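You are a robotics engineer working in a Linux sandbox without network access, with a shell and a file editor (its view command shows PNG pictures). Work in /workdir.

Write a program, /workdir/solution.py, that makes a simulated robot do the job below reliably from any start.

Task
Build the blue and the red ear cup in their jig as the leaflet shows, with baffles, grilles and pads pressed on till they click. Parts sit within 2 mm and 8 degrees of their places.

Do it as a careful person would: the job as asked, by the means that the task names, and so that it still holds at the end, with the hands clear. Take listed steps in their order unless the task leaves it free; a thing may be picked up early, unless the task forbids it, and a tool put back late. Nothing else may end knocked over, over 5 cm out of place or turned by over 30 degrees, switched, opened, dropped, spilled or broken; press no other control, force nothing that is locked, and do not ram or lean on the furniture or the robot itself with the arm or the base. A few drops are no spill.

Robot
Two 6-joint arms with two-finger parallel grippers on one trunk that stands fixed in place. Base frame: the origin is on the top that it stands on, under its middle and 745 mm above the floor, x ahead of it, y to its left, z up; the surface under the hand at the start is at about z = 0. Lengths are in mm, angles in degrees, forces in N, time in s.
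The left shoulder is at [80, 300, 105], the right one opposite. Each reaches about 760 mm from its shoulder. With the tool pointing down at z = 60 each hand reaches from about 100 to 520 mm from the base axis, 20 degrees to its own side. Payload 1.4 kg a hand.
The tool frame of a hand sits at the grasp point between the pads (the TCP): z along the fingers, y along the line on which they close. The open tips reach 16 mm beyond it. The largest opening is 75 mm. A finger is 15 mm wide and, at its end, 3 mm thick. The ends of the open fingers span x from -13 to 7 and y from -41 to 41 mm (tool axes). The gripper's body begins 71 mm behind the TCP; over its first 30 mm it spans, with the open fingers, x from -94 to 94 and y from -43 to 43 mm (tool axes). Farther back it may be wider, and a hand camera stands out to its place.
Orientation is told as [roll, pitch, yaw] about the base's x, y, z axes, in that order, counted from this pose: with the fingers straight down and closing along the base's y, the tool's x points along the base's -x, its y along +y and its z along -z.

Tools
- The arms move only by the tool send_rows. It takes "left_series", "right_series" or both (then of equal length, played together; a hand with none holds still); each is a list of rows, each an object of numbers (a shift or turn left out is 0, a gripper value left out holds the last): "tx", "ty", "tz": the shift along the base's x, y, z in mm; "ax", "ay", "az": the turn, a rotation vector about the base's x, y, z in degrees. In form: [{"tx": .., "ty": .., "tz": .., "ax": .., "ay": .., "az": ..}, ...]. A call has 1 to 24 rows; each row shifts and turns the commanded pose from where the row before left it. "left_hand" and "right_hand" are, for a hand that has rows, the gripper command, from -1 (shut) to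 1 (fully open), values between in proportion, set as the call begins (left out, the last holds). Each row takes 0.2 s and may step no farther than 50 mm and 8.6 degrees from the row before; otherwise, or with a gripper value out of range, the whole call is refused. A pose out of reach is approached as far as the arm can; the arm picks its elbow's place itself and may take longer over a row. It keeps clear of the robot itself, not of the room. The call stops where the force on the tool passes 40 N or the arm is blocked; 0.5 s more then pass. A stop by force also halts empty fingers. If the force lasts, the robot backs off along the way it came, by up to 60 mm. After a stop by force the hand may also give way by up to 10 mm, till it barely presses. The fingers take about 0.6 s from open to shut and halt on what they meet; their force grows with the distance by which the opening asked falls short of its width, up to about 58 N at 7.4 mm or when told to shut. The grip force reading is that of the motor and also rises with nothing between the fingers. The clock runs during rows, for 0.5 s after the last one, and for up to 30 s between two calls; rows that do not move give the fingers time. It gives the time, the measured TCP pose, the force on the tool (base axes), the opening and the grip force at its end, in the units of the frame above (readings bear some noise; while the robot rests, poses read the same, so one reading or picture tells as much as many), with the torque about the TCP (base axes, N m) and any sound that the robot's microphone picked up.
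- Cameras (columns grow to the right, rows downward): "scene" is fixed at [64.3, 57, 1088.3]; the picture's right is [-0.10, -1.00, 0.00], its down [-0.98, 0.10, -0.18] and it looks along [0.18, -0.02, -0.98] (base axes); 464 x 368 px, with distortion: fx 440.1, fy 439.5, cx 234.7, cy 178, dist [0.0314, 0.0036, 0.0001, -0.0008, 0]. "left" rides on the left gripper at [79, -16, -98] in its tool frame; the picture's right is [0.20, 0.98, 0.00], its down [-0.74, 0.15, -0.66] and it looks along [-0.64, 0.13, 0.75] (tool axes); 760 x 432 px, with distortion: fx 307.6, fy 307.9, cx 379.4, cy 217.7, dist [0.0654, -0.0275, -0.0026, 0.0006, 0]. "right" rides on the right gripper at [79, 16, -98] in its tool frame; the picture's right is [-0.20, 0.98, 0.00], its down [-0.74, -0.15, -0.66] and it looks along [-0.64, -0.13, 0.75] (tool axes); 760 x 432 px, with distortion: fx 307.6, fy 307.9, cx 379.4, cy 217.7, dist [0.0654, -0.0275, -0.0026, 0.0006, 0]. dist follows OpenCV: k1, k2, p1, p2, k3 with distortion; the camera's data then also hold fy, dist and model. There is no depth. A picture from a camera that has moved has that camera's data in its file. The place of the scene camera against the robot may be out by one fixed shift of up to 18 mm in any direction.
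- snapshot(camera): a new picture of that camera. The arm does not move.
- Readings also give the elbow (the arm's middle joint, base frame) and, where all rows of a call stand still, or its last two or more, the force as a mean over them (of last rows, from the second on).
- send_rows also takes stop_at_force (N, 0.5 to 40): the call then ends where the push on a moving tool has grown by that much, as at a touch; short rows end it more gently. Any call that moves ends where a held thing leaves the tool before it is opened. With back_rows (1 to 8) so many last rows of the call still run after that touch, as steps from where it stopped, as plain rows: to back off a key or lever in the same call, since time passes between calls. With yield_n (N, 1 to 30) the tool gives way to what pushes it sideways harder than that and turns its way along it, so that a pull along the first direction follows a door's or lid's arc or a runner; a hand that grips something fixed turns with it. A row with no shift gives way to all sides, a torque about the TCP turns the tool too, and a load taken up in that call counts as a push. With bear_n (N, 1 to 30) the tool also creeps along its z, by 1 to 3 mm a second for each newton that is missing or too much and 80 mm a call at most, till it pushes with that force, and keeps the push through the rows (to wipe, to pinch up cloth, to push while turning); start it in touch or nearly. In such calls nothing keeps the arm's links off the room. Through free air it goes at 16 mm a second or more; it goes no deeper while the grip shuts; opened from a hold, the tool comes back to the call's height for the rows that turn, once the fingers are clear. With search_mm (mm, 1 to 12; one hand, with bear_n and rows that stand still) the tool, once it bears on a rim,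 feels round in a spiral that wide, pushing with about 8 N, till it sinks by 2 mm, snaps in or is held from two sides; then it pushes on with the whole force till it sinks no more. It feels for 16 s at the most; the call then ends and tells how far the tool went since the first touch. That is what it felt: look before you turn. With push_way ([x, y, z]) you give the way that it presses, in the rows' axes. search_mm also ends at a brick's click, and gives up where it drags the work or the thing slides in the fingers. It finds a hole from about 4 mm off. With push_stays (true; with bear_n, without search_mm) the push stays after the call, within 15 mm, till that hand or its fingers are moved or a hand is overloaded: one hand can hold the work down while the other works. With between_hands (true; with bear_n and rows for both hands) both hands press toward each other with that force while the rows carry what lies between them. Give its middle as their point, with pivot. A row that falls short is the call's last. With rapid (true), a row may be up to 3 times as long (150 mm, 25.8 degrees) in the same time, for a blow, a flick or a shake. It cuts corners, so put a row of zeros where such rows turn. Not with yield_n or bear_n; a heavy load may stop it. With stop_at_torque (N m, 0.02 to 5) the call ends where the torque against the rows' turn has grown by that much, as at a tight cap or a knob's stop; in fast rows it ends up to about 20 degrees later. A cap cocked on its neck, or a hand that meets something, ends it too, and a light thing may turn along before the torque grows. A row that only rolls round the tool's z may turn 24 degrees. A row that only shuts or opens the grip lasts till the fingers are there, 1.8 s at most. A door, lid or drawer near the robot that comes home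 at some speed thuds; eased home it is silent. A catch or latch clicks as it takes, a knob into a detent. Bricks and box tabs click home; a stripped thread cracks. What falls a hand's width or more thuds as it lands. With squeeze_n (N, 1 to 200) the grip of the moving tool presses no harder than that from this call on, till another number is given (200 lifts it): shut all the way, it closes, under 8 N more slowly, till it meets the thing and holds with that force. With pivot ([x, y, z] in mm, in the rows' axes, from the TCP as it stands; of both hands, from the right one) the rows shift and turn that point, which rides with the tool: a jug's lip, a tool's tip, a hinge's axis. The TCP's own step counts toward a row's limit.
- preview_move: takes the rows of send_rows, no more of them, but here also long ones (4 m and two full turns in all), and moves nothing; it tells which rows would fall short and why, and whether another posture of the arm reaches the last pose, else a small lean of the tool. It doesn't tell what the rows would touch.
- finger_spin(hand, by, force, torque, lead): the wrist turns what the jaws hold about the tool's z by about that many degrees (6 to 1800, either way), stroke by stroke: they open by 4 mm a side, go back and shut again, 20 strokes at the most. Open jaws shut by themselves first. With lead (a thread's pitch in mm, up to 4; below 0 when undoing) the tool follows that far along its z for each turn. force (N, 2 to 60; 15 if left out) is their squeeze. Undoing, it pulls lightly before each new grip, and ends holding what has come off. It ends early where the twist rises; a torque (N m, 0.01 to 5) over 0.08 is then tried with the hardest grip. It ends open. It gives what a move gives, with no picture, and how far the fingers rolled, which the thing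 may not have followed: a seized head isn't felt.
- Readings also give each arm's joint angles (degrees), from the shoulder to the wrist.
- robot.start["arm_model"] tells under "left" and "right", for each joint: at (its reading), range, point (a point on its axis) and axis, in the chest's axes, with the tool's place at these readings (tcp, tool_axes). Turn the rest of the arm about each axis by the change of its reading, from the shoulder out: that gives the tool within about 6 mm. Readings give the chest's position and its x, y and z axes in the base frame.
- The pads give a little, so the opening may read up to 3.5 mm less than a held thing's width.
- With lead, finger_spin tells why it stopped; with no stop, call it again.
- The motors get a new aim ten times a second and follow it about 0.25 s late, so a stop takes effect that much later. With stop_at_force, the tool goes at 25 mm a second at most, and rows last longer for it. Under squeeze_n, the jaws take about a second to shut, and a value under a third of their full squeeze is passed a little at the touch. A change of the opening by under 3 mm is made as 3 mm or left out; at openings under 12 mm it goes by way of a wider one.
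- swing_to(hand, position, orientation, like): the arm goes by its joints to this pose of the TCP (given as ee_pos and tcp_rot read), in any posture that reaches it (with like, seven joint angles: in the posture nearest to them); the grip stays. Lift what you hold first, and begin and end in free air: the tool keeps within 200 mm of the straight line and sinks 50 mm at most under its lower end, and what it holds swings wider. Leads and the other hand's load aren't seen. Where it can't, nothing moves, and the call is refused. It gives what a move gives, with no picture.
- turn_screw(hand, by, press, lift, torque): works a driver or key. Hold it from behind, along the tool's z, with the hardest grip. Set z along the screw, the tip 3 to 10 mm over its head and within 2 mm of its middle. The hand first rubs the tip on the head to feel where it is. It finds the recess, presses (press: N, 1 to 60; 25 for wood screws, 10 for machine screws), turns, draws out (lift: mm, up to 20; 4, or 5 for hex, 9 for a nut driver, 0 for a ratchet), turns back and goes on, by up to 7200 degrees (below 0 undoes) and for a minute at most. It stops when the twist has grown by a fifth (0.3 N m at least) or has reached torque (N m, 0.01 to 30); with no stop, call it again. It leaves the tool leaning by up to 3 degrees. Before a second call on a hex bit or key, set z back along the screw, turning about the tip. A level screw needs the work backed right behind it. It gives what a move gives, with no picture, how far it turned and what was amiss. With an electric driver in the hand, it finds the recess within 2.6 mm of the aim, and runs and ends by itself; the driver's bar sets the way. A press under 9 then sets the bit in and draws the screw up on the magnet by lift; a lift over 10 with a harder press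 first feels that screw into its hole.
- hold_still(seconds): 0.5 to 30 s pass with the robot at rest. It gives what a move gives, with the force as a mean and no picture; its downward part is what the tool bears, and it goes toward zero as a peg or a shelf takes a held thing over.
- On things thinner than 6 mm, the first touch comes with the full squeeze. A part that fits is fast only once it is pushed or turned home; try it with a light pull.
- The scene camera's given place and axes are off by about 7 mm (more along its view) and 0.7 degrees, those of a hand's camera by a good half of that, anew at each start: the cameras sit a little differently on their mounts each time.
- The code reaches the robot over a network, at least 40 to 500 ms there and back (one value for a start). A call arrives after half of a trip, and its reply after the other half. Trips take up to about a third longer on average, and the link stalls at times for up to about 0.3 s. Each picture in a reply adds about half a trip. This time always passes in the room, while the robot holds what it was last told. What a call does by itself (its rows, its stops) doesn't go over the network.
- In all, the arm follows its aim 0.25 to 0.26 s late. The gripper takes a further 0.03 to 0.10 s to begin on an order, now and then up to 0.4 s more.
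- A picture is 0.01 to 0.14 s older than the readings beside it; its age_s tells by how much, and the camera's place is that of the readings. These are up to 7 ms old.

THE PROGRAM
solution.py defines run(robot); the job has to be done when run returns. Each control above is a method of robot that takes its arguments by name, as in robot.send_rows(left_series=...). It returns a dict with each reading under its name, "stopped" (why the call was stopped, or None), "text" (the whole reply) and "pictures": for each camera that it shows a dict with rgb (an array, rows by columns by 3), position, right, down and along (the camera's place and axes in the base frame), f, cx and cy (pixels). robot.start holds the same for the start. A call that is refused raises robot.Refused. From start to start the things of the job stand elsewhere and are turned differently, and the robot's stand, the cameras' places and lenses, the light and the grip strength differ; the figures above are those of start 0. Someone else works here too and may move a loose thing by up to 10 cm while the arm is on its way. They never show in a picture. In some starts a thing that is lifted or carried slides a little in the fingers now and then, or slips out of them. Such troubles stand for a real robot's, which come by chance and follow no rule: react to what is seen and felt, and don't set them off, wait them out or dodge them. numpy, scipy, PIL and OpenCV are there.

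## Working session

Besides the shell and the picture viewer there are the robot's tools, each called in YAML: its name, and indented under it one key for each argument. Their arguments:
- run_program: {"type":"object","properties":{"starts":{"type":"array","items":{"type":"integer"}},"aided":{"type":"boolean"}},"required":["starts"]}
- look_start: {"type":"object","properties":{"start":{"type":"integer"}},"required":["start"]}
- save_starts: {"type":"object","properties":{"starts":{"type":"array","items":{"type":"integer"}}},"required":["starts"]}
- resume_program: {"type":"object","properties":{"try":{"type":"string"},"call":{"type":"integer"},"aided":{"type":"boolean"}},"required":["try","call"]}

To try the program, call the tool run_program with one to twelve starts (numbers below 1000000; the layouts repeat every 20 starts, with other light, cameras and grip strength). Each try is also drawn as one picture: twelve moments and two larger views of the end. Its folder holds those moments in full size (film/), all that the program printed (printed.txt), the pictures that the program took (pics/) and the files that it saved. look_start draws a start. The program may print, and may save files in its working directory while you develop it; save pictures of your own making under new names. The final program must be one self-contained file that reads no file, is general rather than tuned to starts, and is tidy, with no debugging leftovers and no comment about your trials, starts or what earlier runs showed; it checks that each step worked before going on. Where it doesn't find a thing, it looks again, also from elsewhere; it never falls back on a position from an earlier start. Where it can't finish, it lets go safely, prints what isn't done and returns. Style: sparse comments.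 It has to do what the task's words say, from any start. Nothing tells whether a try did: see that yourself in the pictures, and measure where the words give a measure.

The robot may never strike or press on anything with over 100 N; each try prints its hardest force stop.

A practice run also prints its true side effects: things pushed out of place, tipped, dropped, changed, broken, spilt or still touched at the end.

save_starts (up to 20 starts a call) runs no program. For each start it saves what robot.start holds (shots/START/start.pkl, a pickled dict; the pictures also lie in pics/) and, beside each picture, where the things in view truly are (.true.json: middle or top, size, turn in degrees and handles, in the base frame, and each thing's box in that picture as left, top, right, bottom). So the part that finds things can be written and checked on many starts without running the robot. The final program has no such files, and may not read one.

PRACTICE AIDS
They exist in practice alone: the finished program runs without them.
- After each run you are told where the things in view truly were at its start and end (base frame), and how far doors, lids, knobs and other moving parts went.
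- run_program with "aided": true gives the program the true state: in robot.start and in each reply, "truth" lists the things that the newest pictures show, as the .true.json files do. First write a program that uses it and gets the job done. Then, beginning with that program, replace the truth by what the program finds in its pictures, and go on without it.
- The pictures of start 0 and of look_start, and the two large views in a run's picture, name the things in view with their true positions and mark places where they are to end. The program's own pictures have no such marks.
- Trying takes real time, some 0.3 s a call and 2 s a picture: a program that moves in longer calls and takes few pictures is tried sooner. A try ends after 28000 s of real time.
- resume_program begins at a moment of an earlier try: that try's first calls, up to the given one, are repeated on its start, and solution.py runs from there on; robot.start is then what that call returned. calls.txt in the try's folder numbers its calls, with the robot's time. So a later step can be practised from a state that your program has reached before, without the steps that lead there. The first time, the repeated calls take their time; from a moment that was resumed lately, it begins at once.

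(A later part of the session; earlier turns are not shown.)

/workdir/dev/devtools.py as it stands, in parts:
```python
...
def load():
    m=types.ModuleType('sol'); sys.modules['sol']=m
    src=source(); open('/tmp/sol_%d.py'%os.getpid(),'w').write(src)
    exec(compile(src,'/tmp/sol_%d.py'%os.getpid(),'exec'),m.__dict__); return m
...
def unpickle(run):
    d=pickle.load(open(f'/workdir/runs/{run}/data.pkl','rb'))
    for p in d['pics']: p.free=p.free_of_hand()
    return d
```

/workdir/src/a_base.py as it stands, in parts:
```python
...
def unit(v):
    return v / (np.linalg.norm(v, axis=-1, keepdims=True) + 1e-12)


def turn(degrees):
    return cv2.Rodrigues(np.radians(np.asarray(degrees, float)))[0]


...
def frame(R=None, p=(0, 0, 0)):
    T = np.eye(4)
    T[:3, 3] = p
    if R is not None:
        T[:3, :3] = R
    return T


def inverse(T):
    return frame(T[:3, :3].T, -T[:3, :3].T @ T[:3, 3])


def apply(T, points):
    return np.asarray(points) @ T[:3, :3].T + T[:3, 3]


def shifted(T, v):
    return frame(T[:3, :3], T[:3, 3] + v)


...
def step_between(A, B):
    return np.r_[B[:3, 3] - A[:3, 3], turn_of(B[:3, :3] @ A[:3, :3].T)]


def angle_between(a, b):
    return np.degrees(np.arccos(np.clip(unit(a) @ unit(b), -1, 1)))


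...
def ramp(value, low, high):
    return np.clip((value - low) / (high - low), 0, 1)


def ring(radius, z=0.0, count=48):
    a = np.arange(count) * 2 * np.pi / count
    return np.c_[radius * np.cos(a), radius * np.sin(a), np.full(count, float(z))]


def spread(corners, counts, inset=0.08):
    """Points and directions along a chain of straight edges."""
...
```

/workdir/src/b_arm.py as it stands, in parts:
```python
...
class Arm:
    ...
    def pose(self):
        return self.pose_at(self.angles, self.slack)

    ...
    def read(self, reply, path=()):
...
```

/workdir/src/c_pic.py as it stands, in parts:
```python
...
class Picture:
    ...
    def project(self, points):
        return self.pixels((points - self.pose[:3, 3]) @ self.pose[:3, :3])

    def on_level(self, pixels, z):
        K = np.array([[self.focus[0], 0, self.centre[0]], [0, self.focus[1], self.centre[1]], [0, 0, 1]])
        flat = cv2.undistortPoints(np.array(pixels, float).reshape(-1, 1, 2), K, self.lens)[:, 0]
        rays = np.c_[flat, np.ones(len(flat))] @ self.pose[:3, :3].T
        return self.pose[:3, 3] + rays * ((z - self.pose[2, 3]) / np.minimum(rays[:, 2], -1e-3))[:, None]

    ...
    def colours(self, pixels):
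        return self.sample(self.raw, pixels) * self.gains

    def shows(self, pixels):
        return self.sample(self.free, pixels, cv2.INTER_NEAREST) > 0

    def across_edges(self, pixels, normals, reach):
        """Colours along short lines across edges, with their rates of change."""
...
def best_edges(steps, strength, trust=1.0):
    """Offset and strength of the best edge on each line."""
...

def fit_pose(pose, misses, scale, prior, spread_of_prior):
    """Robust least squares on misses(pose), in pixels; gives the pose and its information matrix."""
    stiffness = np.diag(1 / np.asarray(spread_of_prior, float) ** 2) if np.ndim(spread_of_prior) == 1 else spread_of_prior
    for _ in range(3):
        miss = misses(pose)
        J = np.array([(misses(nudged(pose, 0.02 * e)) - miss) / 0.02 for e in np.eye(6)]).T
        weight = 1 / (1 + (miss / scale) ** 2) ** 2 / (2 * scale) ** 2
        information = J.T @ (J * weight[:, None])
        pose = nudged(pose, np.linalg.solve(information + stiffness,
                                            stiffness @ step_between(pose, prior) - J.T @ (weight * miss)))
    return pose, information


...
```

View /tmp/v.png

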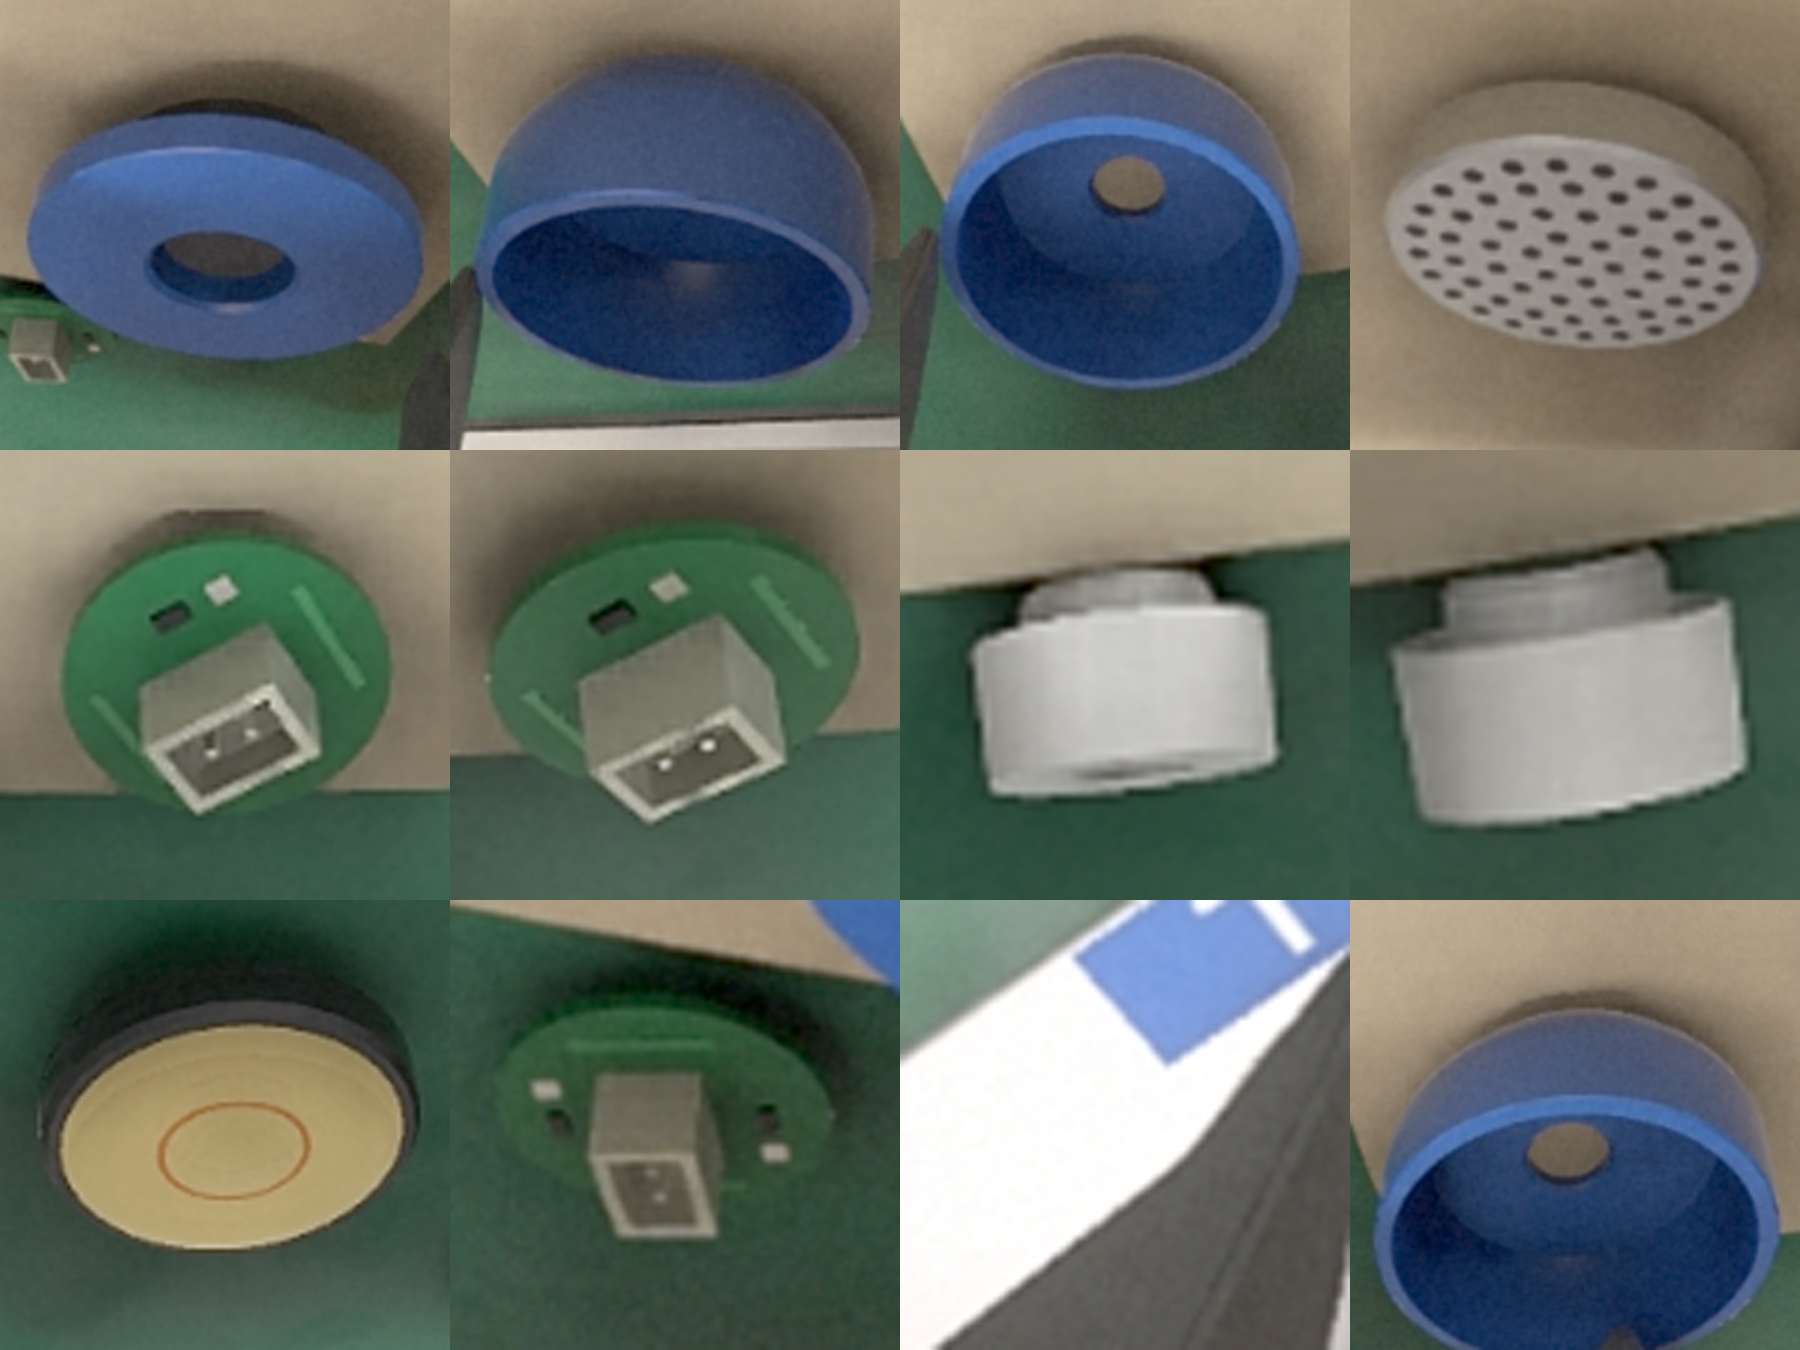

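```bash
cd /workdir; git init -q . 2>/dev/null; printf 'runs\nshots\npics\nstart0\n__pycache__\n*.pkl\n' > .gitignore; git add -A >/dev/null 2>&1; git commit -qm wip 2>&1 | tail -1; mv src/e_survey.py src/g_survey.py
cat > src/e_parts.py <<'E'
# ---------------------------------------------------------------- the parts

MATERIALS = [None, "tint", "white", "green", "gold", "black", "grey"]


def likeness(material, colour):
    """How well white-balanced colours suit a material, from 0 to 1."""
    total = colour.sum(-1) + 15
    r, g, b = np.moveaxis(colour, -1, 0) / total
    if material == "blue":
        return ramp(b - r, 0.08, 0.22) * ramp(b - g, 0.0, 0.08)
    if material == "red":
        return ramp(r - g, 0.15, 0.3)
    if material == "gold":
        return ramp(g - b, 0.08, 0.14) * ramp(r - g, -0.02, 0.02) * ramp(g - r, -0.25, -0.18)
    if material == "green":
        return ramp(g - r, 0.08, 0.16) * ramp(g - b, 0.1, 0.2)
    neutral = 1 - ramp(np.ptp([r, g, b], axis=0), 0.07, 0.17)
    if material == "black":
        return neutral * (1 - ramp(total, 170, 300))
    return neutral * ramp(total, 110, 220)


class Shape:
    """A turned part. Its profile runs round the solid part, outward along the bottom: (r, z, material, sharp)."""

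    CELL = 0.1

    def __init__(self, profile, block=None):
        self.corners = np.array([p[:2] for p in profile], float)
        self.radius, self.height = self.corners[:, 0].max(), max(self.corners[:, 1].max(), block[2][1] if block else 0)
        self.faces = np.roll(self.corners, -1, 0) - self.corners
        self.normals = unit(self.faces[:, ::-1] * [1, -1])
        self.block = block
        cells = np.stack(np.meshgrid(np.arange(0, self.radius + 1, self.CELL), np.arange(-1, self.height + 1, self.CELL)), -1)
        offsets = cells[:, :, None] - self.corners
        along = np.clip(np.sum(offsets * self.faces, -1) / np.sum(self.faces ** 2, -1), 0, 1)
        nearest = np.argmin(np.linalg.norm(offsets - along[..., None] * self.faces, axis=-1), -1)
        solid = np.zeros(cells.shape[:2], np.uint8)
        cv2.fillPoly(solid, [np.int32((self.corners + [0, 1]) / self.CELL)], 1)
        self.section = solid * np.uint8([MATERIALS.index(p[2]) for p in profile])[nearest]
        rims = []
        for i, (r, z, _, sharp) in enumerate(profile):
            if r > 0 and sharp >= 0:
                out = ring(1, 0, int(np.clip(2.4 * r, 20, 60)))
                sides = [out * n[0] + Z * n[1] for n in self.normals[[i - 1, i]]]
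                rims.append(np.c_[out * r + Z * z, np.cross(Z, out), *sides, np.full(len(out), sharp)])
        if block:
            rims += list(self.block_rims())
        self.rims = np.vstack(rims)

    def block_rims(self):
        long, short, (low, high), wall = self.block
        for inset, way in ((0, 1), (wall, -1)):
            corners = np.array([[1, 1, 0], [-1, 1, 0], [-1, -1, 0], [1, -1, 0], [1, 1, 0]]) * [long - inset, short - inset, 0]
            for a, b in zip(corners, corners[1:]):
                out = np.cross(unit(b - a), Z)
                edges = [(a + high * Z, b + high * Z, Z, way * out, 1)]
                if way > 0:
                    edges += [(a + low * Z, b + low * Z, Z, out, 1), (b + low * Z, b + high * Z, out, unit(b - a), 0)]
                for first, last, one, other, sharp in edges:
                    points, ways = spread([first, last], [int(np.linalg.norm(last - first) / 1.6)], 0.1)
                    yield np.c_[points, ways, np.tile(np.r_[one, other, sharp], (len(points), 1))]

    def material_at(self, points):
        x, y, z = np.moveaxis(points, -1, 0)
        rows, columns = self.section.shape
        found = self.section[np.clip((z + 1) / self.CELL + 0.5, 0, rows - 1).astype(int),
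                             np.minimum(np.hypot(x, y) / self.CELL + 0.5, columns - 1).astype(int)]
        if self.block:
            long, short, (low, high), _ = self.block
            found[(np.abs(x) < long) & (np.abs(y) < short) & (z > low) & (z < high)] = MATERIALS.index("white")
        return found

    def cast(self, eye, points):
        """The material that rays from the eye through these points meet, and how far before the points."""
        rays = unit(points - eye)
        size = np.hypot(self.radius, self.height / 2)
        lengths = (rays @ (Z * self.height / 2 - eye))[:, None] + np.arange(-size, size, 0.6)
        met = self.material_at(np.float32(eye) + np.float32(rays)[:, None] * np.float32(lengths)[..., None])
        first = np.arange(len(rays)), np.argmax(met > 0, 1)
        return met[first], np.where(met[first] > 0, np.linalg.norm(points - eye, axis=1) - lengths[first], -np.inf)

    def edges(self, eye):
        """Points and directions of the edges seen from the eye, with the material on either side."""
        points, ways, one, other, sharp = np.split(self.rims, [3, 6, 9, 12], 1)
        facing = [np.sum((eye - points) * n, 1) > 0 for n in (one, other)]
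        chosen = (facing[0] != facing[1]) | (facing[0] & (sharp[:, 0] > 0))
        points, ways = [points[chosen]], [ways[chosen]]
        for corner, face, (out, up) in zip(self.corners, self.faces, self.normals):
            cosine = (out * corner[0] - up * (eye[2] - corner[1])) / (out * np.hypot(*eye[:2]) + 1e-9)
            if abs(cosine) < 1 and out > 0.2:
                count = int(np.linalg.norm(face) / 1.5)
                for side in (1, -1):
                    R = turn(Z * np.degrees(np.arctan2(eye[1], eye[0]) + side * np.arccos(cosine)))[:, ::2]
                    points.append((corner + (np.arange(count)[:, None] + 0.5) / max(count, 1) * face) @ R.T)
                    ways.append(np.tile(R @ unit(face), (count, 1)))
        points, ways = np.vstack(points), np.vstack(ways)
        across = unit(np.cross(ways, points - eye))
        materials, before = self.cast(eye, np.vstack([points - 0.4 * across, points + 0.4 * across]))
        seen = before.reshape(2, -1).max(0) < 5
        return points[seen], across[seen], materials.reshape(2, -1).T[seen]


def profile_of(material, *corners):
    return [(c[0], c[1], c[3] if len(c) > 3 else material, c[2] if len(c) > 2 else 0) for c in corners]


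SHAPES = {
    "shell": Shape(profile_of("tint", (6.2, 0), (20.5, 0), (23.6, 3), (26.4, 9), (28, 16), (28, 24, 1), (25.4, 24, 1),
                              (25.4, 16), (23.5, 8), (19.5, 2), (6.2, 2))),
    "lens": Shape(profile_of("white", (0, 0), (5, 0), (5.8, 1), (5.8, 3), (9, 3), (9, 11), (3, 11, 1), (3, 5), (0, 5))),
    "board": Shape(profile_of("green", (0, 0, 0, "white"), (2.5, 0, 0, "white"), (2.5, 4.4, -1), (15, 4.4), (15, 6), (0, 6)),
                   block=(6.5, 4.0, (6.0, 14.0), 1.1)),
    "baffle": Shape(profile_of("tint", (10.5, 0), (24.8, 0), (24.8, 4, -1), (28, 4), (28, 8), (10.5, 8))),
    "driver": Shape(profile_of("black", (0, 0), (10, 0), (10, 5, -1), (20, 5), (20, 11.5), (18.2, 11.5, 1, "gold"), (0, 11.5))),
    "grille": Shape(profile_of("grey", (20.8, 0), (22.5, 0), (22.5, 7.5), (0, 7.5), (0, 6.3), (20.8, 6.3, -1))),
    "pad": Shape(profile_of("black", *[(20.5 + 8.5 * np.sin(a), 8.5 - 8.5 * np.cos(a)) for a in np.arange(20) * np.pi / 10])),
}


class Part:
    def __init__(self, kind, colour, pose):
        self.kind, self.colour, self.pose, self.shape = kind, colour, pose, SHAPES[kind]

    @property
    def middle(self):
        return apply(self.pose, Z * self.shape.height / 2)

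    @property
    def tilt(self):
        return angle_between(self.pose[:3, 2], Z)

    def suits(self, materials, colours):
        fits = np.ones(colours.shape[:-1], np.float32)
        for code in np.unique(materials[materials > 0]):
            name = self.colour if MATERIALS[code] == "tint" else MATERIALS[code]
            fits[materials == code] = likeness(name, colours[materials == code])
        return fits

    def hides(self, picture, points):
        to_part = inverse(self.pose)
        return self.shape.cast(apply(to_part, picture.pose[:3, 3]), apply(to_part, points))[1] > 1

    def match(self, picture, pose, reach, others=()):
        """Finds the part's edges in a picture: points, pixels per mm of their shift, misses in pixels, quality."""
        points, across, materials = self.shape.edges(apply(inverse(pose), picture.pose[:3, 3]))
        world, across = apply(pose, points), across @ pose[:3, :3].T
        pixels = picture.project(world)
        shown = picture.shows(pixels)
        for other in others:
            shown[shown] = ~other.hides(picture, world[shown])
        if shown.sum() < 8:
            return np.zeros((0, 8))
        points, world, across, materials, pixels = (a[shown] for a in (points, world, across, materials, pixels))
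        ways = unit(picture.project(world + 0.1 * np.cross(across, unit(world - picture.pose[:3, 3]))) - pixels)
        shift = (picture.project(world + 0.1 * across) - pixels) * 10
        normals = ways[:, ::-1] * [-1, 1]
        scale = np.sum(normals * shift, 1)
        normals *= np.sign(scale)[:, None]
        steps, colour, change = picture.across_edges(pixels, normals, reach)
        trust = 1
        for side, way in ((0, 1), (1, -1)):
            beside, own = np.roll(colour, 3 * way, 1), materials[:, side]
            unlike = 1 - 0.7 * self.suits(materials[:, 1 - side], beside)
            trust = trust * (0.03 + np.where(own[:, None] > 0, self.suits(own, beside), unlike))
        strength = np.linalg.norm(change, axis=-1) / np.sqrt(colour.sum(-1) + 60)
        offset, strength = best_edges(steps, strength, trust)
        return np.c_[points, across * np.abs(scale)[:, None] @ pose[:3, :3], -offset, ramp(strength, 0.08, 0.4)]

    def fit(self, pictures, reaches, leeway, others=()):
        """Fits the pose to the edges in these pictures; gives the information matrix and the edges' agreement."""
        guess = self.pose
        for reach in reaches:
            start = self.pose
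            found = np.vstack([self.match(p, start, max(reach * p.scale_at(self.middle), 1.5), others) for p in pictures])
            if len(found) < 20:
                return np.zeros((6, 6)), 0.0, 0
            points, slopes, miss, quality = found[:, :3], found[:, 3:6] @ start[:3, :3].T, found[:, 6], found[:, 7]
            scale = np.maximum(reach / 3 * np.linalg.norm(slopes, axis=1), 0.6)

            def misses(T):
                return miss + np.sum((apply(T, points) - apply(start, points)) * slopes, 1)

            self.pose, information = fit_pose(start, misses, scale, guess, leeway, quality)
        return information, np.mean(quality * (np.abs(misses(self.pose)) < 0.9)), len(found)


E
python3 - <<'E'
import re
s=open('/workdir/src/c_pic.py').read()
s=s.replace('def fit_pose(pose, misses, scale, prior, spread_of_prior):','def fit_pose(pose, misses, scale, prior, spread_of_prior, quality=1.0):')
s=s.replace('weight = 1 / (1 + (miss / scale) ** 2) ** 2 / (2 * scale) ** 2','weight = quality / (1 + (miss / scale) ** 2) ** 2 / (2 * scale) ** 2')
s=s.replace('''    def on_level(self''','''    def scale_at(self, point):
        """Pixels per millimetre."""
        return self.focus[0] / max((point - self.pose[:3, 3]) @ self.pose[:3, 2], 30)

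    def on_level(self''')
open('/workdir/src/c_pic.py','w').write(s)
E
cat >> dev/devtools.py <<'E'
KIND={'cup shell':'shell','lamp lens':'lens','round lamp board':'board','speaker driver':'driver','baffle ring':'baffle','speaker grille':'grille','ear pad':'pad'}
def truth_parts(m,truth):
    out=[]; seen={}
    for t in truth:
        k=KIND.get(t['name'])
        if k is None: continue
        n=seen[k]=seen.get(k,-1)+1
        p=m.Part(k,('blue','red')[n%2] if k in('shell','baffle') else None,m.frame(m.turn([0,0,t['yaw']]),np.array(t['centre'])-[0,0,m.SHAPES[k].height/2]))
        if t['tilt']==0: p.pose[2,3]=t['foot_top_z'][0]
        p.t=t; out.append(p)
    return out
def layout_truth(n):
    import json
    return (lambda d:d if isinstance(d,list) else d['things'])(json.load(open(f'/workdir/shots/{n%20}/pics/000_scene.true.json')))
def overlay(m,pic,part,size=300,half=None,gamma=.7,others=()):
    import cv2
    c=pic.project(part.middle); h=half or (part.shape.radius+7)*pic.scale_at(part.middle)*1.15; k=size/2/h
    im=cv2.warpAffine(pic.raw,np.array([[k,0,size/2-k*c[0]],[0,k,size/2-k*c[1]]]),(size,size),flags=cv2.INTER_CUBIC)
    im=((im/255.)**gamma*255).astype(np.uint8)
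    f=part.match(pic,part.pose,1.5,others)
    for q,e,w in zip(pic.project(m.apply(part.pose,f[:,:3])),f[:,6],f[:,7]):
        cv2.circle(im,tuple(np.int32((k*(q-c)+size/2)*4)),5,(255,255,0) if w>.3 and abs(e)<.9 else (255,0,255),-1,cv2.LINE_AA,2)
    return im
def sheet(ims,cols,path='/tmp/v.png'):
    import cv2
    ims=list(ims)
    while len(ims)%cols: ims.append(ims[0]*0)
    cv2.imwrite(path,np.vstack([np.hstack(ims[i:i+cols]) for i in range(0,len(ims),cols)])[...,::-1])
E
cat > dev/t1.py <<'E'
import sys; sys.path.insert(0,'/workdir/dev')
import devtools as D, numpy as np, time, copy, pickle
np.set_printoptions(precision=2,suppress=True,linewidth=220)
m=D.load(); d=D.unpickle('011_start0'); b=d['bench']
parts=D.truth_parts(m,D.layout_truth(0))
ims=[]; t0=time.time(); res=[]
G=m.frame(m.turn([0,0,3.67]),(289.8,-21.7,0))@m.frame(None,(-300,35,0))
for ip,part in enumerate(parts):
    if part.t['tilt']>5: continue
    for p in d['pics']:
        px=p.project(m.apply(part.pose,m.ring(part.shape.radius+8,5,12)))
        if not p.shows(px).all() or p.scale_at(part.middle)<.95: continue
        best=None
        for dv in [(0,0),(10,0),(-10,0),(0,10),(0,-10),(10,10),(10,-10),(-10,10),(-10,-10),(20,0),(-20,0),(0,20),(0,-20)]:
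            q=copy.copy(part); q.pose=m.shifted(part.pose,[*dv,0])
            info,share,n=q.fit([p],(9,6,4,2,1,1),[20,20,.5,.5,.5,5])
            if best is None or share>best[0]: best=(share,q,info,n)
            if share>.6: break
        share,q,info,n=best
        print(part.kind,p.index,p.arm.side,round(share,2),n,m.step_between(part.pose,q.pose)[:3])
        ims.append(D.overlay(m,p,q,180)); res.append((ip,p.index,share,m.inverse(p.pose)@q.pose))
print(time.time()-t0); D.sheet(ims,10); pickle.dump(res,open('/tmp/res.pkl','wb'))
E
python3 dev/t1.py | tail -100
```

```text
bash: line 56: git: command not found
lens 5 left 0.34 46 [-4.06 18.64 -0.  ]
lens 6 left 0.39 54 [-1.67  8.94 -0.01]
lens 7 left 0.34 47 [  1.79 -18.61   0.  ]
lens 8 left 0.4 47 [-3.57  9.85  0.01]
lens 9 left 0.32 47 [-10.43   8.53   0.  ]
lens 12 left 0.44 56 [-1.35  7.62  0.  ]
lens 19 left 0.33 47 [-3.1   8.77  0.01]
lens 22 right 0.43 51 [-3.85 18.02  0.  ]
lens 23 right 0.49 51 [-2.   17.56  0.01]
lens 24 right 0.47 51 [-5.3  18.28 -0.  ]
lens 25 right 0.41 54 [-2.15 24.69  0.  ]
lens 27 right 0.33 41 [-13.05  11.59   0.  ]
lens 28 right 0.5 53 [-1.7  18.37 -0.01]
lens 32 right 0.42 51 [-4.09  0.92 -0.  ]
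lens 33 right 0.46 54 [-2.19 17.9  -0.01]
lens 34 right 0.79 55 [-7.18 14.32  0.01]
lens 41 right 0.35 46 [-2.96 14.62  0.01]
board 2 left 0.06 99 [-12.66   9.98  -0.  ]
board 3 left 0.06 106 [-14.42   5.06  -0.  ]
board 17 left 0.06 106 [-13.12   2.88   0.  ]
board 18 left 0.06 106 [-10.18   9.21  -0.  ]
board 19 left 0.05 104 [-19.51  -1.17   0.  ]
board 20 left 0.06 107 [-15.78  -1.87  -0.  ]
board 21 left 0.05 106 [-12.4   10.14  -0.  ]
driver 9 left 0.4 61 [-26.44  11.14   0.01]
driver 12 left 0.63 86 [-23.04   7.79   0.04]
driver 20 left 0.55 93 [-25.65   5.67  -0.05]
driver 26 right 0.36 70 [-24.73   9.61  -0.01]
driver 28 right 0.17 62 [-24.66   2.29   0.01]
driver 30 right 0.39 99 [-25.18  10.43  -0.04]
shell 38 right 0.12 168 [ 0.24 15.95  0.  ]
shell 39 right 0.16 169 [13.37 14.48  0.  ]
shell 42 right 0.1 173 [ 4.83 19.22  0.01]
board 5 left 0.59 103 [ 4.98 19.81 -0.  ]
board 22 right 0.83 107 [ 5.36 20.6  -0.02]
board 23 right 0.67 107 [ 4.04 21.58 -0.  ]
board 25 right 0.86 100 [ 4.1  22.82 -0.02]
board 27 right 0.7 104 [ 4.   21.21 -0.02]
board 35 right 0.68 100 [ 5.59 22.86  0.02]
board 40 right 0.84 106 [ 4.27 19.83 -0.  ]
board 41 right 0.67 106 [ 5.09 20.05  0.01]
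driver 4 left 0.54 94 [-5.92 23.08  0.01]
driver 5 left 0.64 93 [-4.82 21.02  0.02]
driver 6 left 0.43 99 [-6.39 20.76 -0.01]
driver 7 left 0.65 86 [-6.65 21.67 -0.03]
driver 8 left 0.56 95 [-5.46 21.19  0.05]
driver 9 left 0.53 94 [-7.03 22.37  0.01]
driver 10 left 0.59 95 [-6.11 25.68 -0.09]
driver 18 left 0.68 95 [-4.95 18.33  0.01]
driver 26 right 0.69 95 [-5.58 20.9   0.01]
driver 28 right 0.61 99 [-6.01 23.21 -0.02]
driver 32 right 0.7 94 [-7.59 20.89 -0.11]
driver 40 right 0.72 94 [-5.49 20.59 -0.03]
baffle 0 left 0.09 87 [-21.05   1.1    0.  ]
baffle 1 left 0.11 92 [-12.66   8.54  -0.  ]
baffle 5 left 0.16 100 [-12.69  11.27  -0.  ]
baffle 13 left 0.11 88 [ 5.67 21.53  0.  ]
baffle 18 left 0.06 86 [-20.67  -0.16  -0.  ]
baffle 21 left 0.09 80 [-11.97  13.28   0.  ]
grille 0 left 0.23 40 [-24.46   0.03  -0.  ]
grille 1 left 0.28 59 [-9.35 11.05 -0.  ]
grille 5 left 0.19 50 [-11.61  13.52   0.  ]
grille 9 left 0.27 64 [-18.66   6.61   0.  ]
grille 11 left 0.19 60 [2.33 0.98 0.  ]
grille 13 left 0.23 58 [-11.02  12.08  -0.01]
grille 20 left 0.3 59 [-17.93   3.38  -0.  ]
grille 21 left 0.22 56 [-20.68   0.87   0.  ]
grille 26 right 0.26 62 [-16.82   7.42   0.01]
grille 41 right 0.27 58 [-17.95   2.56  -0.  ]
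pad 4 left 0.61 95 [-10.09  24.41   0.06]
pad 6 left 0.84 95 [-11.42  21.94   0.14]
pad 8 left 0.57 80 [-9.61 22.29 -0.01]
pad 10 left 0.15 97 [ 1.97 18.39  0.01]
pad 18 left 0.6 95 [-9.07 19.26 -0.03]
pad 26 right 0.67 77 [-10.22  21.23   0.08]
pad 27 right 0.15 95 [-2.87 21.86 -0.01]
pad 29 right 0.13 96 [-10.08  12.68   0.  ]
pad 30 right 0.6 95 [-9.36 23.68  0.05]
pad 31 right 0.48 96 [-10.49  22.69   0.05]
pad 32 right 0.63 98 [-12.45  20.9    0.11]
pad 40 right 0.49 97 [-9.26 22.04 -0.01]
baffle 34 right 0.79 96 [15.02 19.68  0.02]
grille 27 right 0.43 58 [11.92 10.55  0.  ]
grille 34 right 0.37 59 [11.53 11.35 -0.  ]
grille 35 right 0.36 59 [ 1.19 18.01  0.  ]
grille 40 right 0.46 58 [11.67 13.28 -0.02]
grille 43 right 0.28 57 [ 7.33 11.65 -0.01]
pad 5 left 0.58 97 [ 1.   19.42 -0.01]
pad 7 left 0.61 95 [-1.05 21.    0.04]
pad 9 left 0.54 97 [-1.47 21.7  -0.02]
pad 22 right 0.63 95 [-0.58 19.61  0.04]
pad 24 right 0.59 95 [-2.39 19.97 -0.02]
pad 25 right 0.58 97 [-0.59 22.82  0.05]
pad 26 right 0.49 98 [ 0.25 19.74  0.04]
pad 27 right 0.66 97 [-0.32 20.82  0.05]
pad 28 right 0.53 96 [-0.32 22.11  0.09]
pad 33 right 0.7 97 [-2.15 20.73  0.07]
pad 40 right 0.55 96 [ 0.08 19.82  0.01]
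pad 41 right 0.61 95 [-1.36 20.3  -0.03]
33.726462602615356
```

View /tmp/v.png

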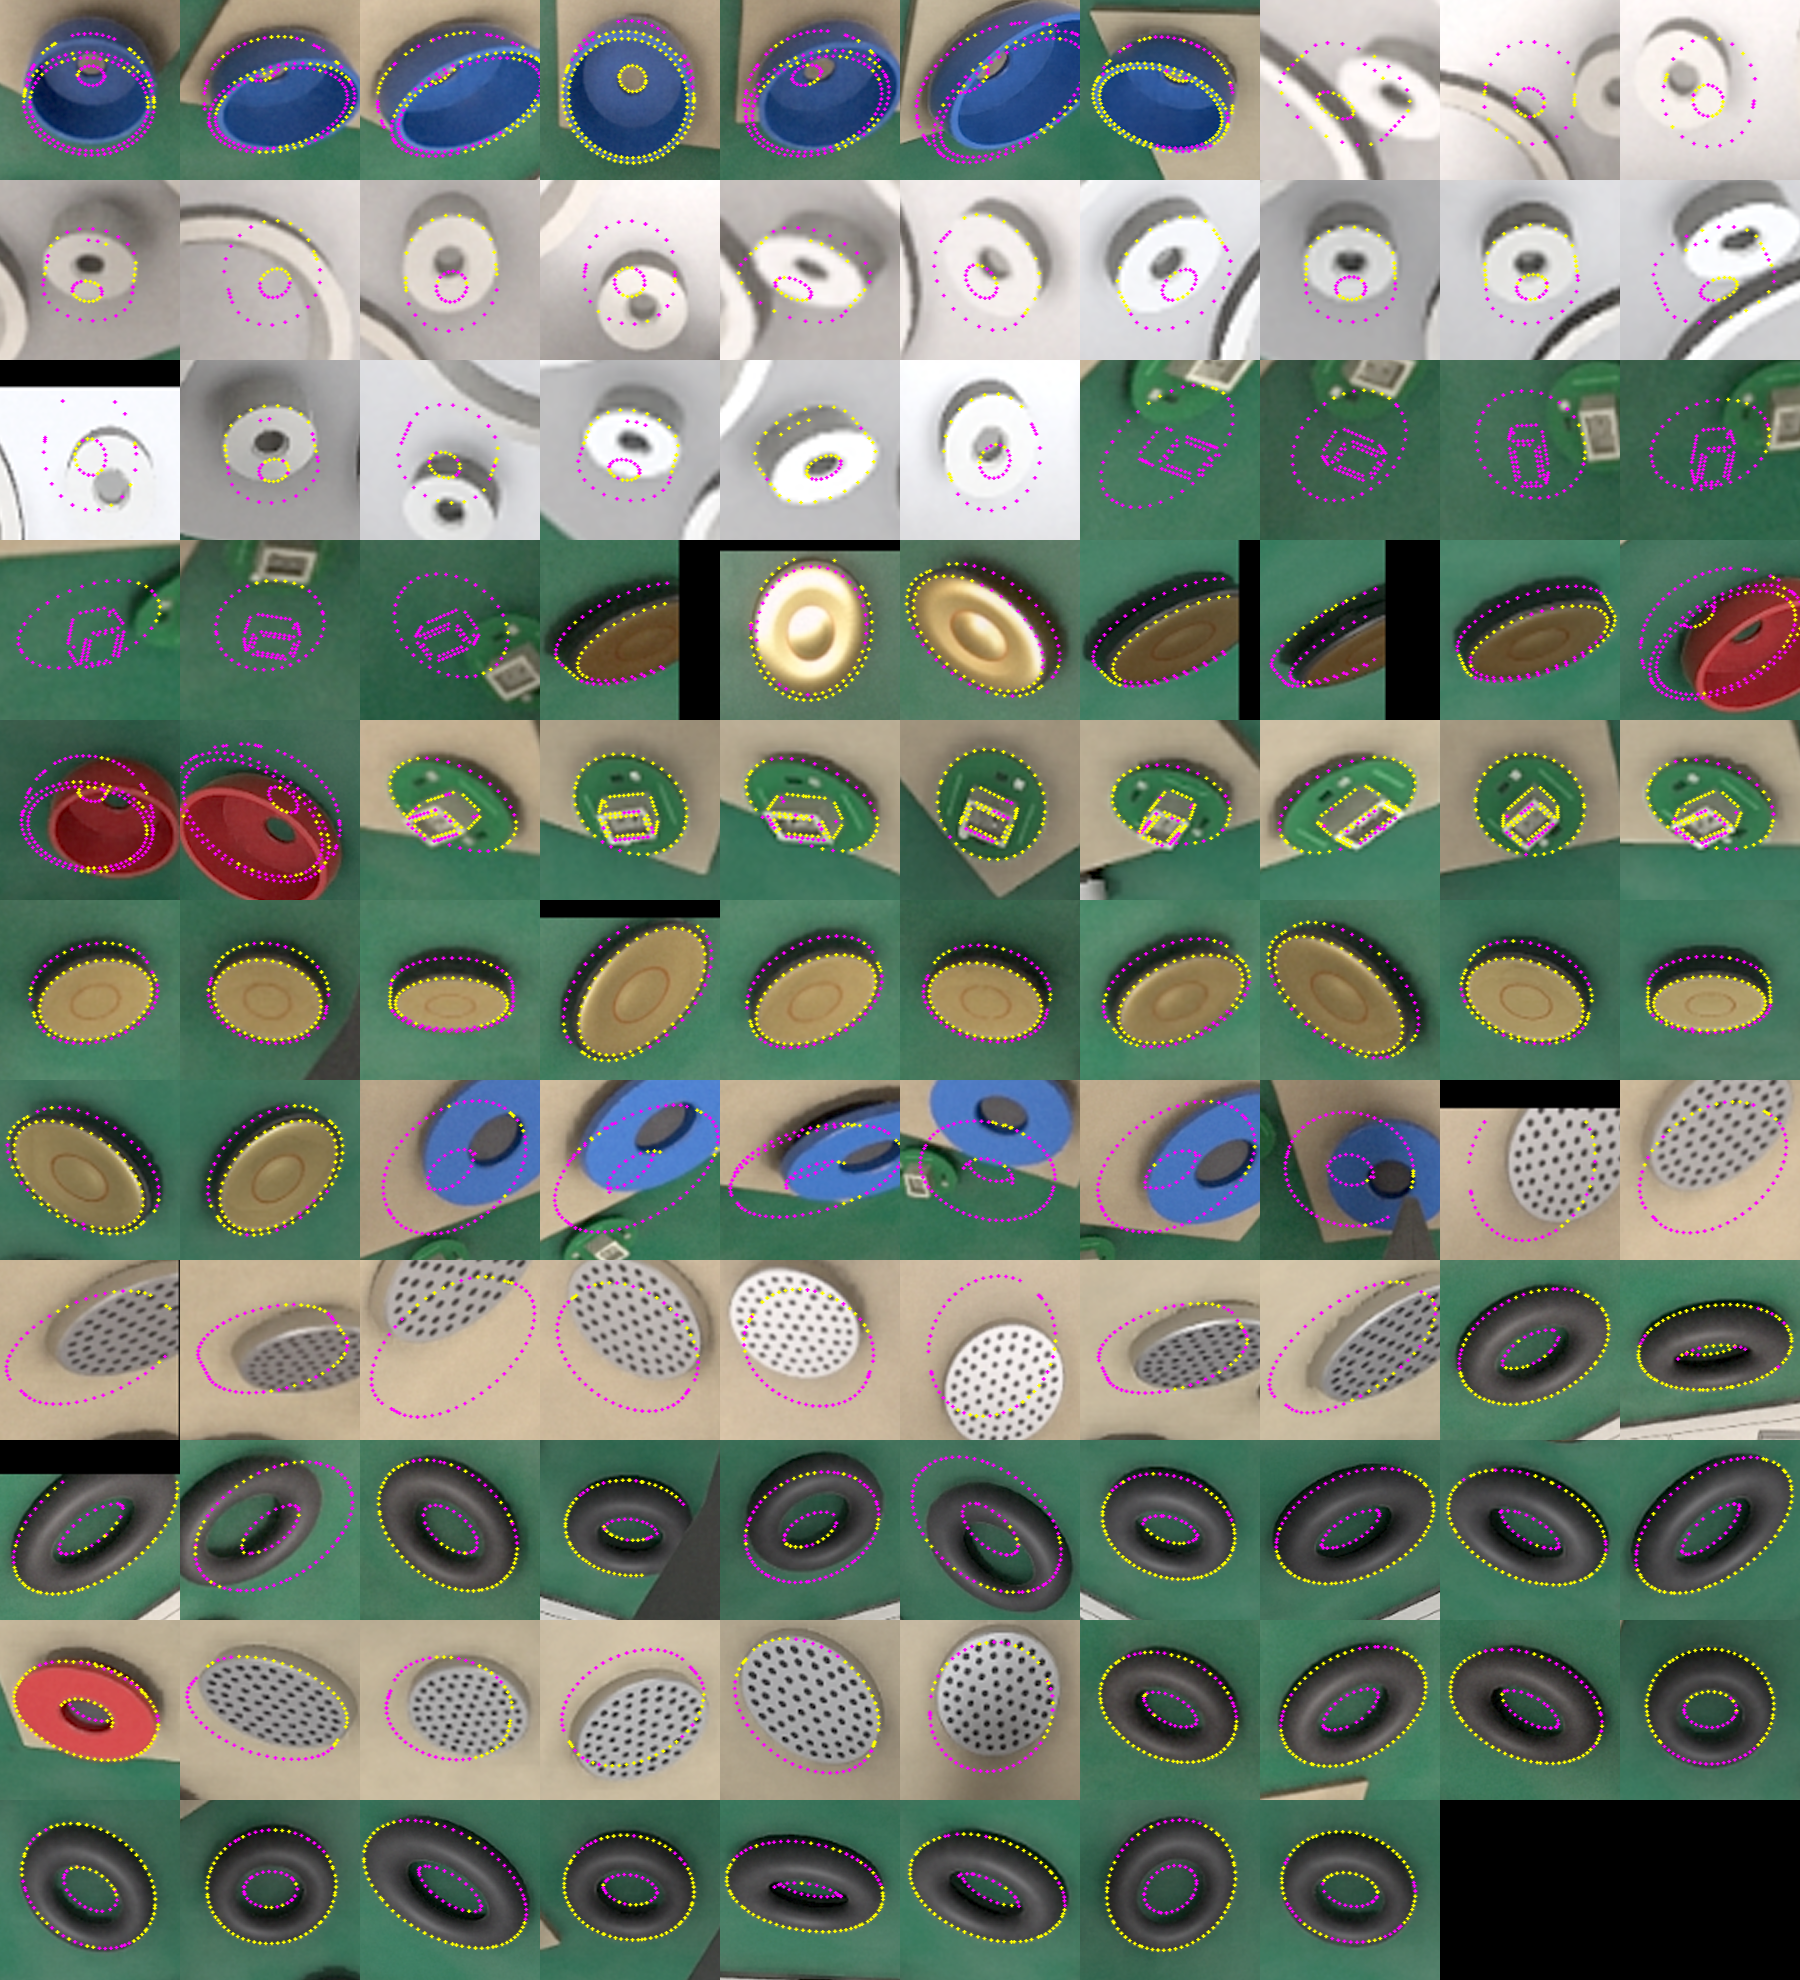

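```bash
cd /workdir; python3 - <<'E'
s=open('/workdir/src/e_parts.py').read()
s=s.replace('(20.5 + 8.5 * np.sin(a), 8.5 - 8.5 * np.cos(a))','(21.5 + 7.5 * np.sin(a), 8.5 - 8.5 * np.cos(a))')
s=s.replace('(9, 3), (9, 11), (3, 11, 1)','(9, 3), (9, 11, 1), (3, 11, 1)').replace('(22.5, 7.5), (0, 7.5)','(22.5, 7.5, 1), (0, 7.5)')
s=s.replace('(20, 5), (20, 11.5)','(20, 3.5), (20, 11.5)').replace('(10, 5, -1), (20, 3.5)','(10, 3.5, -1), (20, 3.5)')
open('/workdir/src/e_parts.py','w').write(s)
s=open('/workdir/dev/t1.py').read()
s=s.replace('(289.8,-21.7,0)','(294,-21.7,0)').replace("    if part.t['tilt']>5: continue\n","    if part.t['tilt']>5: continue\n    part.pose=G@part.pose\n")
s=s.replace("[(0,0),(10,0),(-10,0),(0,10),(0,-10),(10,10),(10,-10),(-10,10),(-10,-10),(20,0),(-20,0),(0,20),(0,-20)]","[(0,0),(4,0),(-4,0),(0,4),(0,-4),(4,4),(4,-4),(-4,4),(-4,-4)]").replace('(9,6,4,2,1,1)','(4,3,2,1,1)').replace('share>.6','share>.8')
open('/workdir/dev/t1.py','w').write(s)
E
python3 dev/t1.py | awk '{print $1,$2,$3,$4,$6,$7,$8}' | tr '\n' ';' | cut -c1-6000
```

```text
shell 0 left 0.86 [-1.1 -1.45 -0.06];shell 2 left 0.86 [-2.13 1.84 -0.19];shell 3 left 0.85 [-2.21 -0.25 -0.15];shell 5 left 0.85 [-0.21 0.32 0.15];shell 11 left 0.84 [1.33 0.46 0.03];shell 13 left 0.82 [-1.25 -2.26 -0.14];shell 18 left 0.83 [ 0.17 -2.46;shell 19 left 0.85 [-0.01 -1.08 0.06];shell 27 right 0.83 [-0.57 0.93 0.22];shell 29 right 0.77 [-1.08 0.39 0.03];shell 41 right 0.81 [ 1.41 -0.36;lens 0 left 0.78 [-0.87 -0.87 0.;lens 4 left 0.91 [-0.57 0.79 0.;lens 5 left 0.84 [-0.72 -0.75 -0.03];lens 6 left 0.67 [-1.24 -0.67 0.02];lens 7 left 0.86 [-1.21 0.08 -0.01];lens 8 left 0.82 [-0.22 -0.62 0.02];lens 9 left 0.91 [-1.48 0.31 -0.;lens 12 left 0.8 [ 1.2 -0.05;lens 19 left 0.74 [ 0.3 -1.4;lens 22 right 0.87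 [ 0.48 -0.84;lens 23 right 0.83 [-0.68 -0.11 0.;lens 24 right 0.88 [-0.81 -0.36 -0.01];lens 25 right 0.77 [-1.25 0.41 -0.;lens 26 right 0.87 [-0.51 -0.71 -0.01];lens 28 right 0.63 [-1.43 0.7 0.03];lens 31 right 0.84 [-1.14 -0.12 -0.;lens 32 right 0.81 [-1.68 -1.67 -0.01];lens 34 right 0.85 [-1.25 0.51 0.01];lens 41 right 0.83 [ 0.61 -0.78;board 0 left 0.65 [-0.44 -0.84 -0.01];board 1 left 0.66 [ 0.53 1.78;board 3 left 0.79 [-1.64 -0.72 -0.;board 17 left 0.78 [ 0.64 -2.54;board 18 left 0.7 [ 1.02 -0.74;board 19 left 0.61 [ 0.97 0.82;board 20 left 0.59 [-0.24 -2.53 0.03];board 21 left 0.68 [-1.2 -0.54 0.01];driver 20 left 0.55 [-1.64 -1.92 -0.05];driver 21 left 0.66 [-2.41 -0.35 0.04];driver 30 right 0.42 [-1.15 2.72 -0.03];shell 22 right 0.81 [ 1.7 -2.73;shell 38 right 0.6 [5.23 1.33 0.18];shell 42 right 0.8 [0.86 0.14 0.44];shell 43 right 0.8 [-0.01 -1.57 0.23];board 5 left 0.59 [ 1.62 -2.79;board 7 left 0.69 [-1.83 0.48 -0.03];board 22 right 0.85 [ 0.88 -0.87;board 23 right 0.72 [-0.1 -0.21 0.;board 25 right 0.91 [-0.43 1.3 -0.01];board 27 right 0.74 [ 0.16 -0.86;board 33 right 0.74 [-1.95 -0.24 -0.01];board 35 right 0.67 [1.05 1.34 0.;board 40 right 0.85 [-0.24 -1.69 -0.;board 41 right 0.73 [-0.18 -1.12 -0.;driver 4 left 0.47 [-0.44 1.4 0.04];driver 6 left 0.43 [-0.88 -0.94 0.02];driver 8 left 0.54 [ 0.07 -0.49;driver 9 left 0.46 [-1.54 0.64 0.03];driver 10 left 0.59 [-0.58 4.05 -0.08];driver 18 left 0.66 [ 0.61 -3.37;driver 26 right 0.6 [-0.05 -0.83 0.02];driver 28 right 0.57 [-0.48 1.51 -0.01];driver 30 right 0.67 [0.12 0.52 0.03];driver 31 right 0.54 [-0.94 -0.17 -0.01];driver 32 right 0.71 [-2.06 -0.85 -0.12];driver 40 right 0.7 [ 0.05 -1.12;baffle 0 left 0.72 [-0.92 -1.25 -0.1;baffle 1 left 0.84 [-1.17 0.75 -0.01];baffle 12 left 0.79 [ 0.53 -0.38;baffle 13 left 0.83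 [-1.69 -2.18 -0.1;baffle 18 left 0.8 [-0.09 -2.13 -0.06];baffle 20 left 0.82 [-1.01 -1.36 -0.06];grille 1 left 0.58 [-0.41 1.57 -0.;grille 9 left 0.72 [-1.82 1.65 -0.02];grille 12 left 0.56 [ 6.25 0.28;grille 13 left 0.49 [-1.36 -0.51 -0.04];grille 20 left 0.61 [-1.55 -0.92 -0.05];grille 21 left 0.81 [-1.84 -0.76 -0.1;grille 26 right 0.84 [-0.16 -0.17 0.01];pad 4 left 0.72 [-0.21 1.89 0.06];pad 6 left 0.81 [-0.7 -0.58 -0.02];pad 10 left 0.71 [-0.17 3.44 -0.07];pad 18 left 0.68 [ 1.08 -3.04;pad 27 right 0.74 [0. 0.79 0.05];pad 29 right 0.64 [-0.5 0.76 0.09];pad 30 right 0.8 [0.32 0.75 0.1;pad 31 right 0.61 [-0.69 0.17 0.06];pad 32 right 0.74 [-2.01 -1.32 -0.;pad 40 right 0.71 [ 0.62 -0.97;baffle 27 right 0.75 [-0.9 -0.71 -0.06];baffle 34 right 0.84 [-0.89 -0.66 0.02];baffle 39 right 0.82 [ 0.31 -2.78;baffle 40 right 0.89 [-1.36 -1.99 0.13];baffle 42 right 0.85 [-0.82 -0.19 0.24];grille 23 right 0.72 [-0.35 -0.05 -0.11];grille 27 right 0.86 [-0.76 -0.25 -0.11];grille 34 right 0.8 [-0.59 -0.42 -0.04];grille 35 right 0.73 [ 0.83 0.78;grille 40 right 0.89 [-0.83 -2.09 -0.19];grille 41 right 0.81 [ 0.24 -1.33;grille 43 right 0.72 [-1.16 -0.79 -0.12];pad 5 left 0.72 [ 0.79 -1.58;pad 7 left 0.78 [-0.9 0.02 -0.01];pad 8 left 0.79 [ 0.83 -1.11;pad 9 left 0.72 [-1.67 0.64 0.01];pad 22 right 0.74 [ 1.44 -0.65;pad 24 right 0.74 [-0.74 -0.49 0.08];pad 25 right 0.64 [-0.82 0.64 0.06];pad 26 right 0.64 [ 0.09 -1.28;pad 27 right 0.77 [-0.14 -0.24 0.02];pad 28 right 0.69 [-0.55 0.97 0.08];pad 33 right 0.71 [-1.8 -0.4 -0.02];pad 40 right 0.69 [-0.07 -1.49 0.07];pad 41 right 0.77 [ 1.57 -1.35;18.10895609855652      ;
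```

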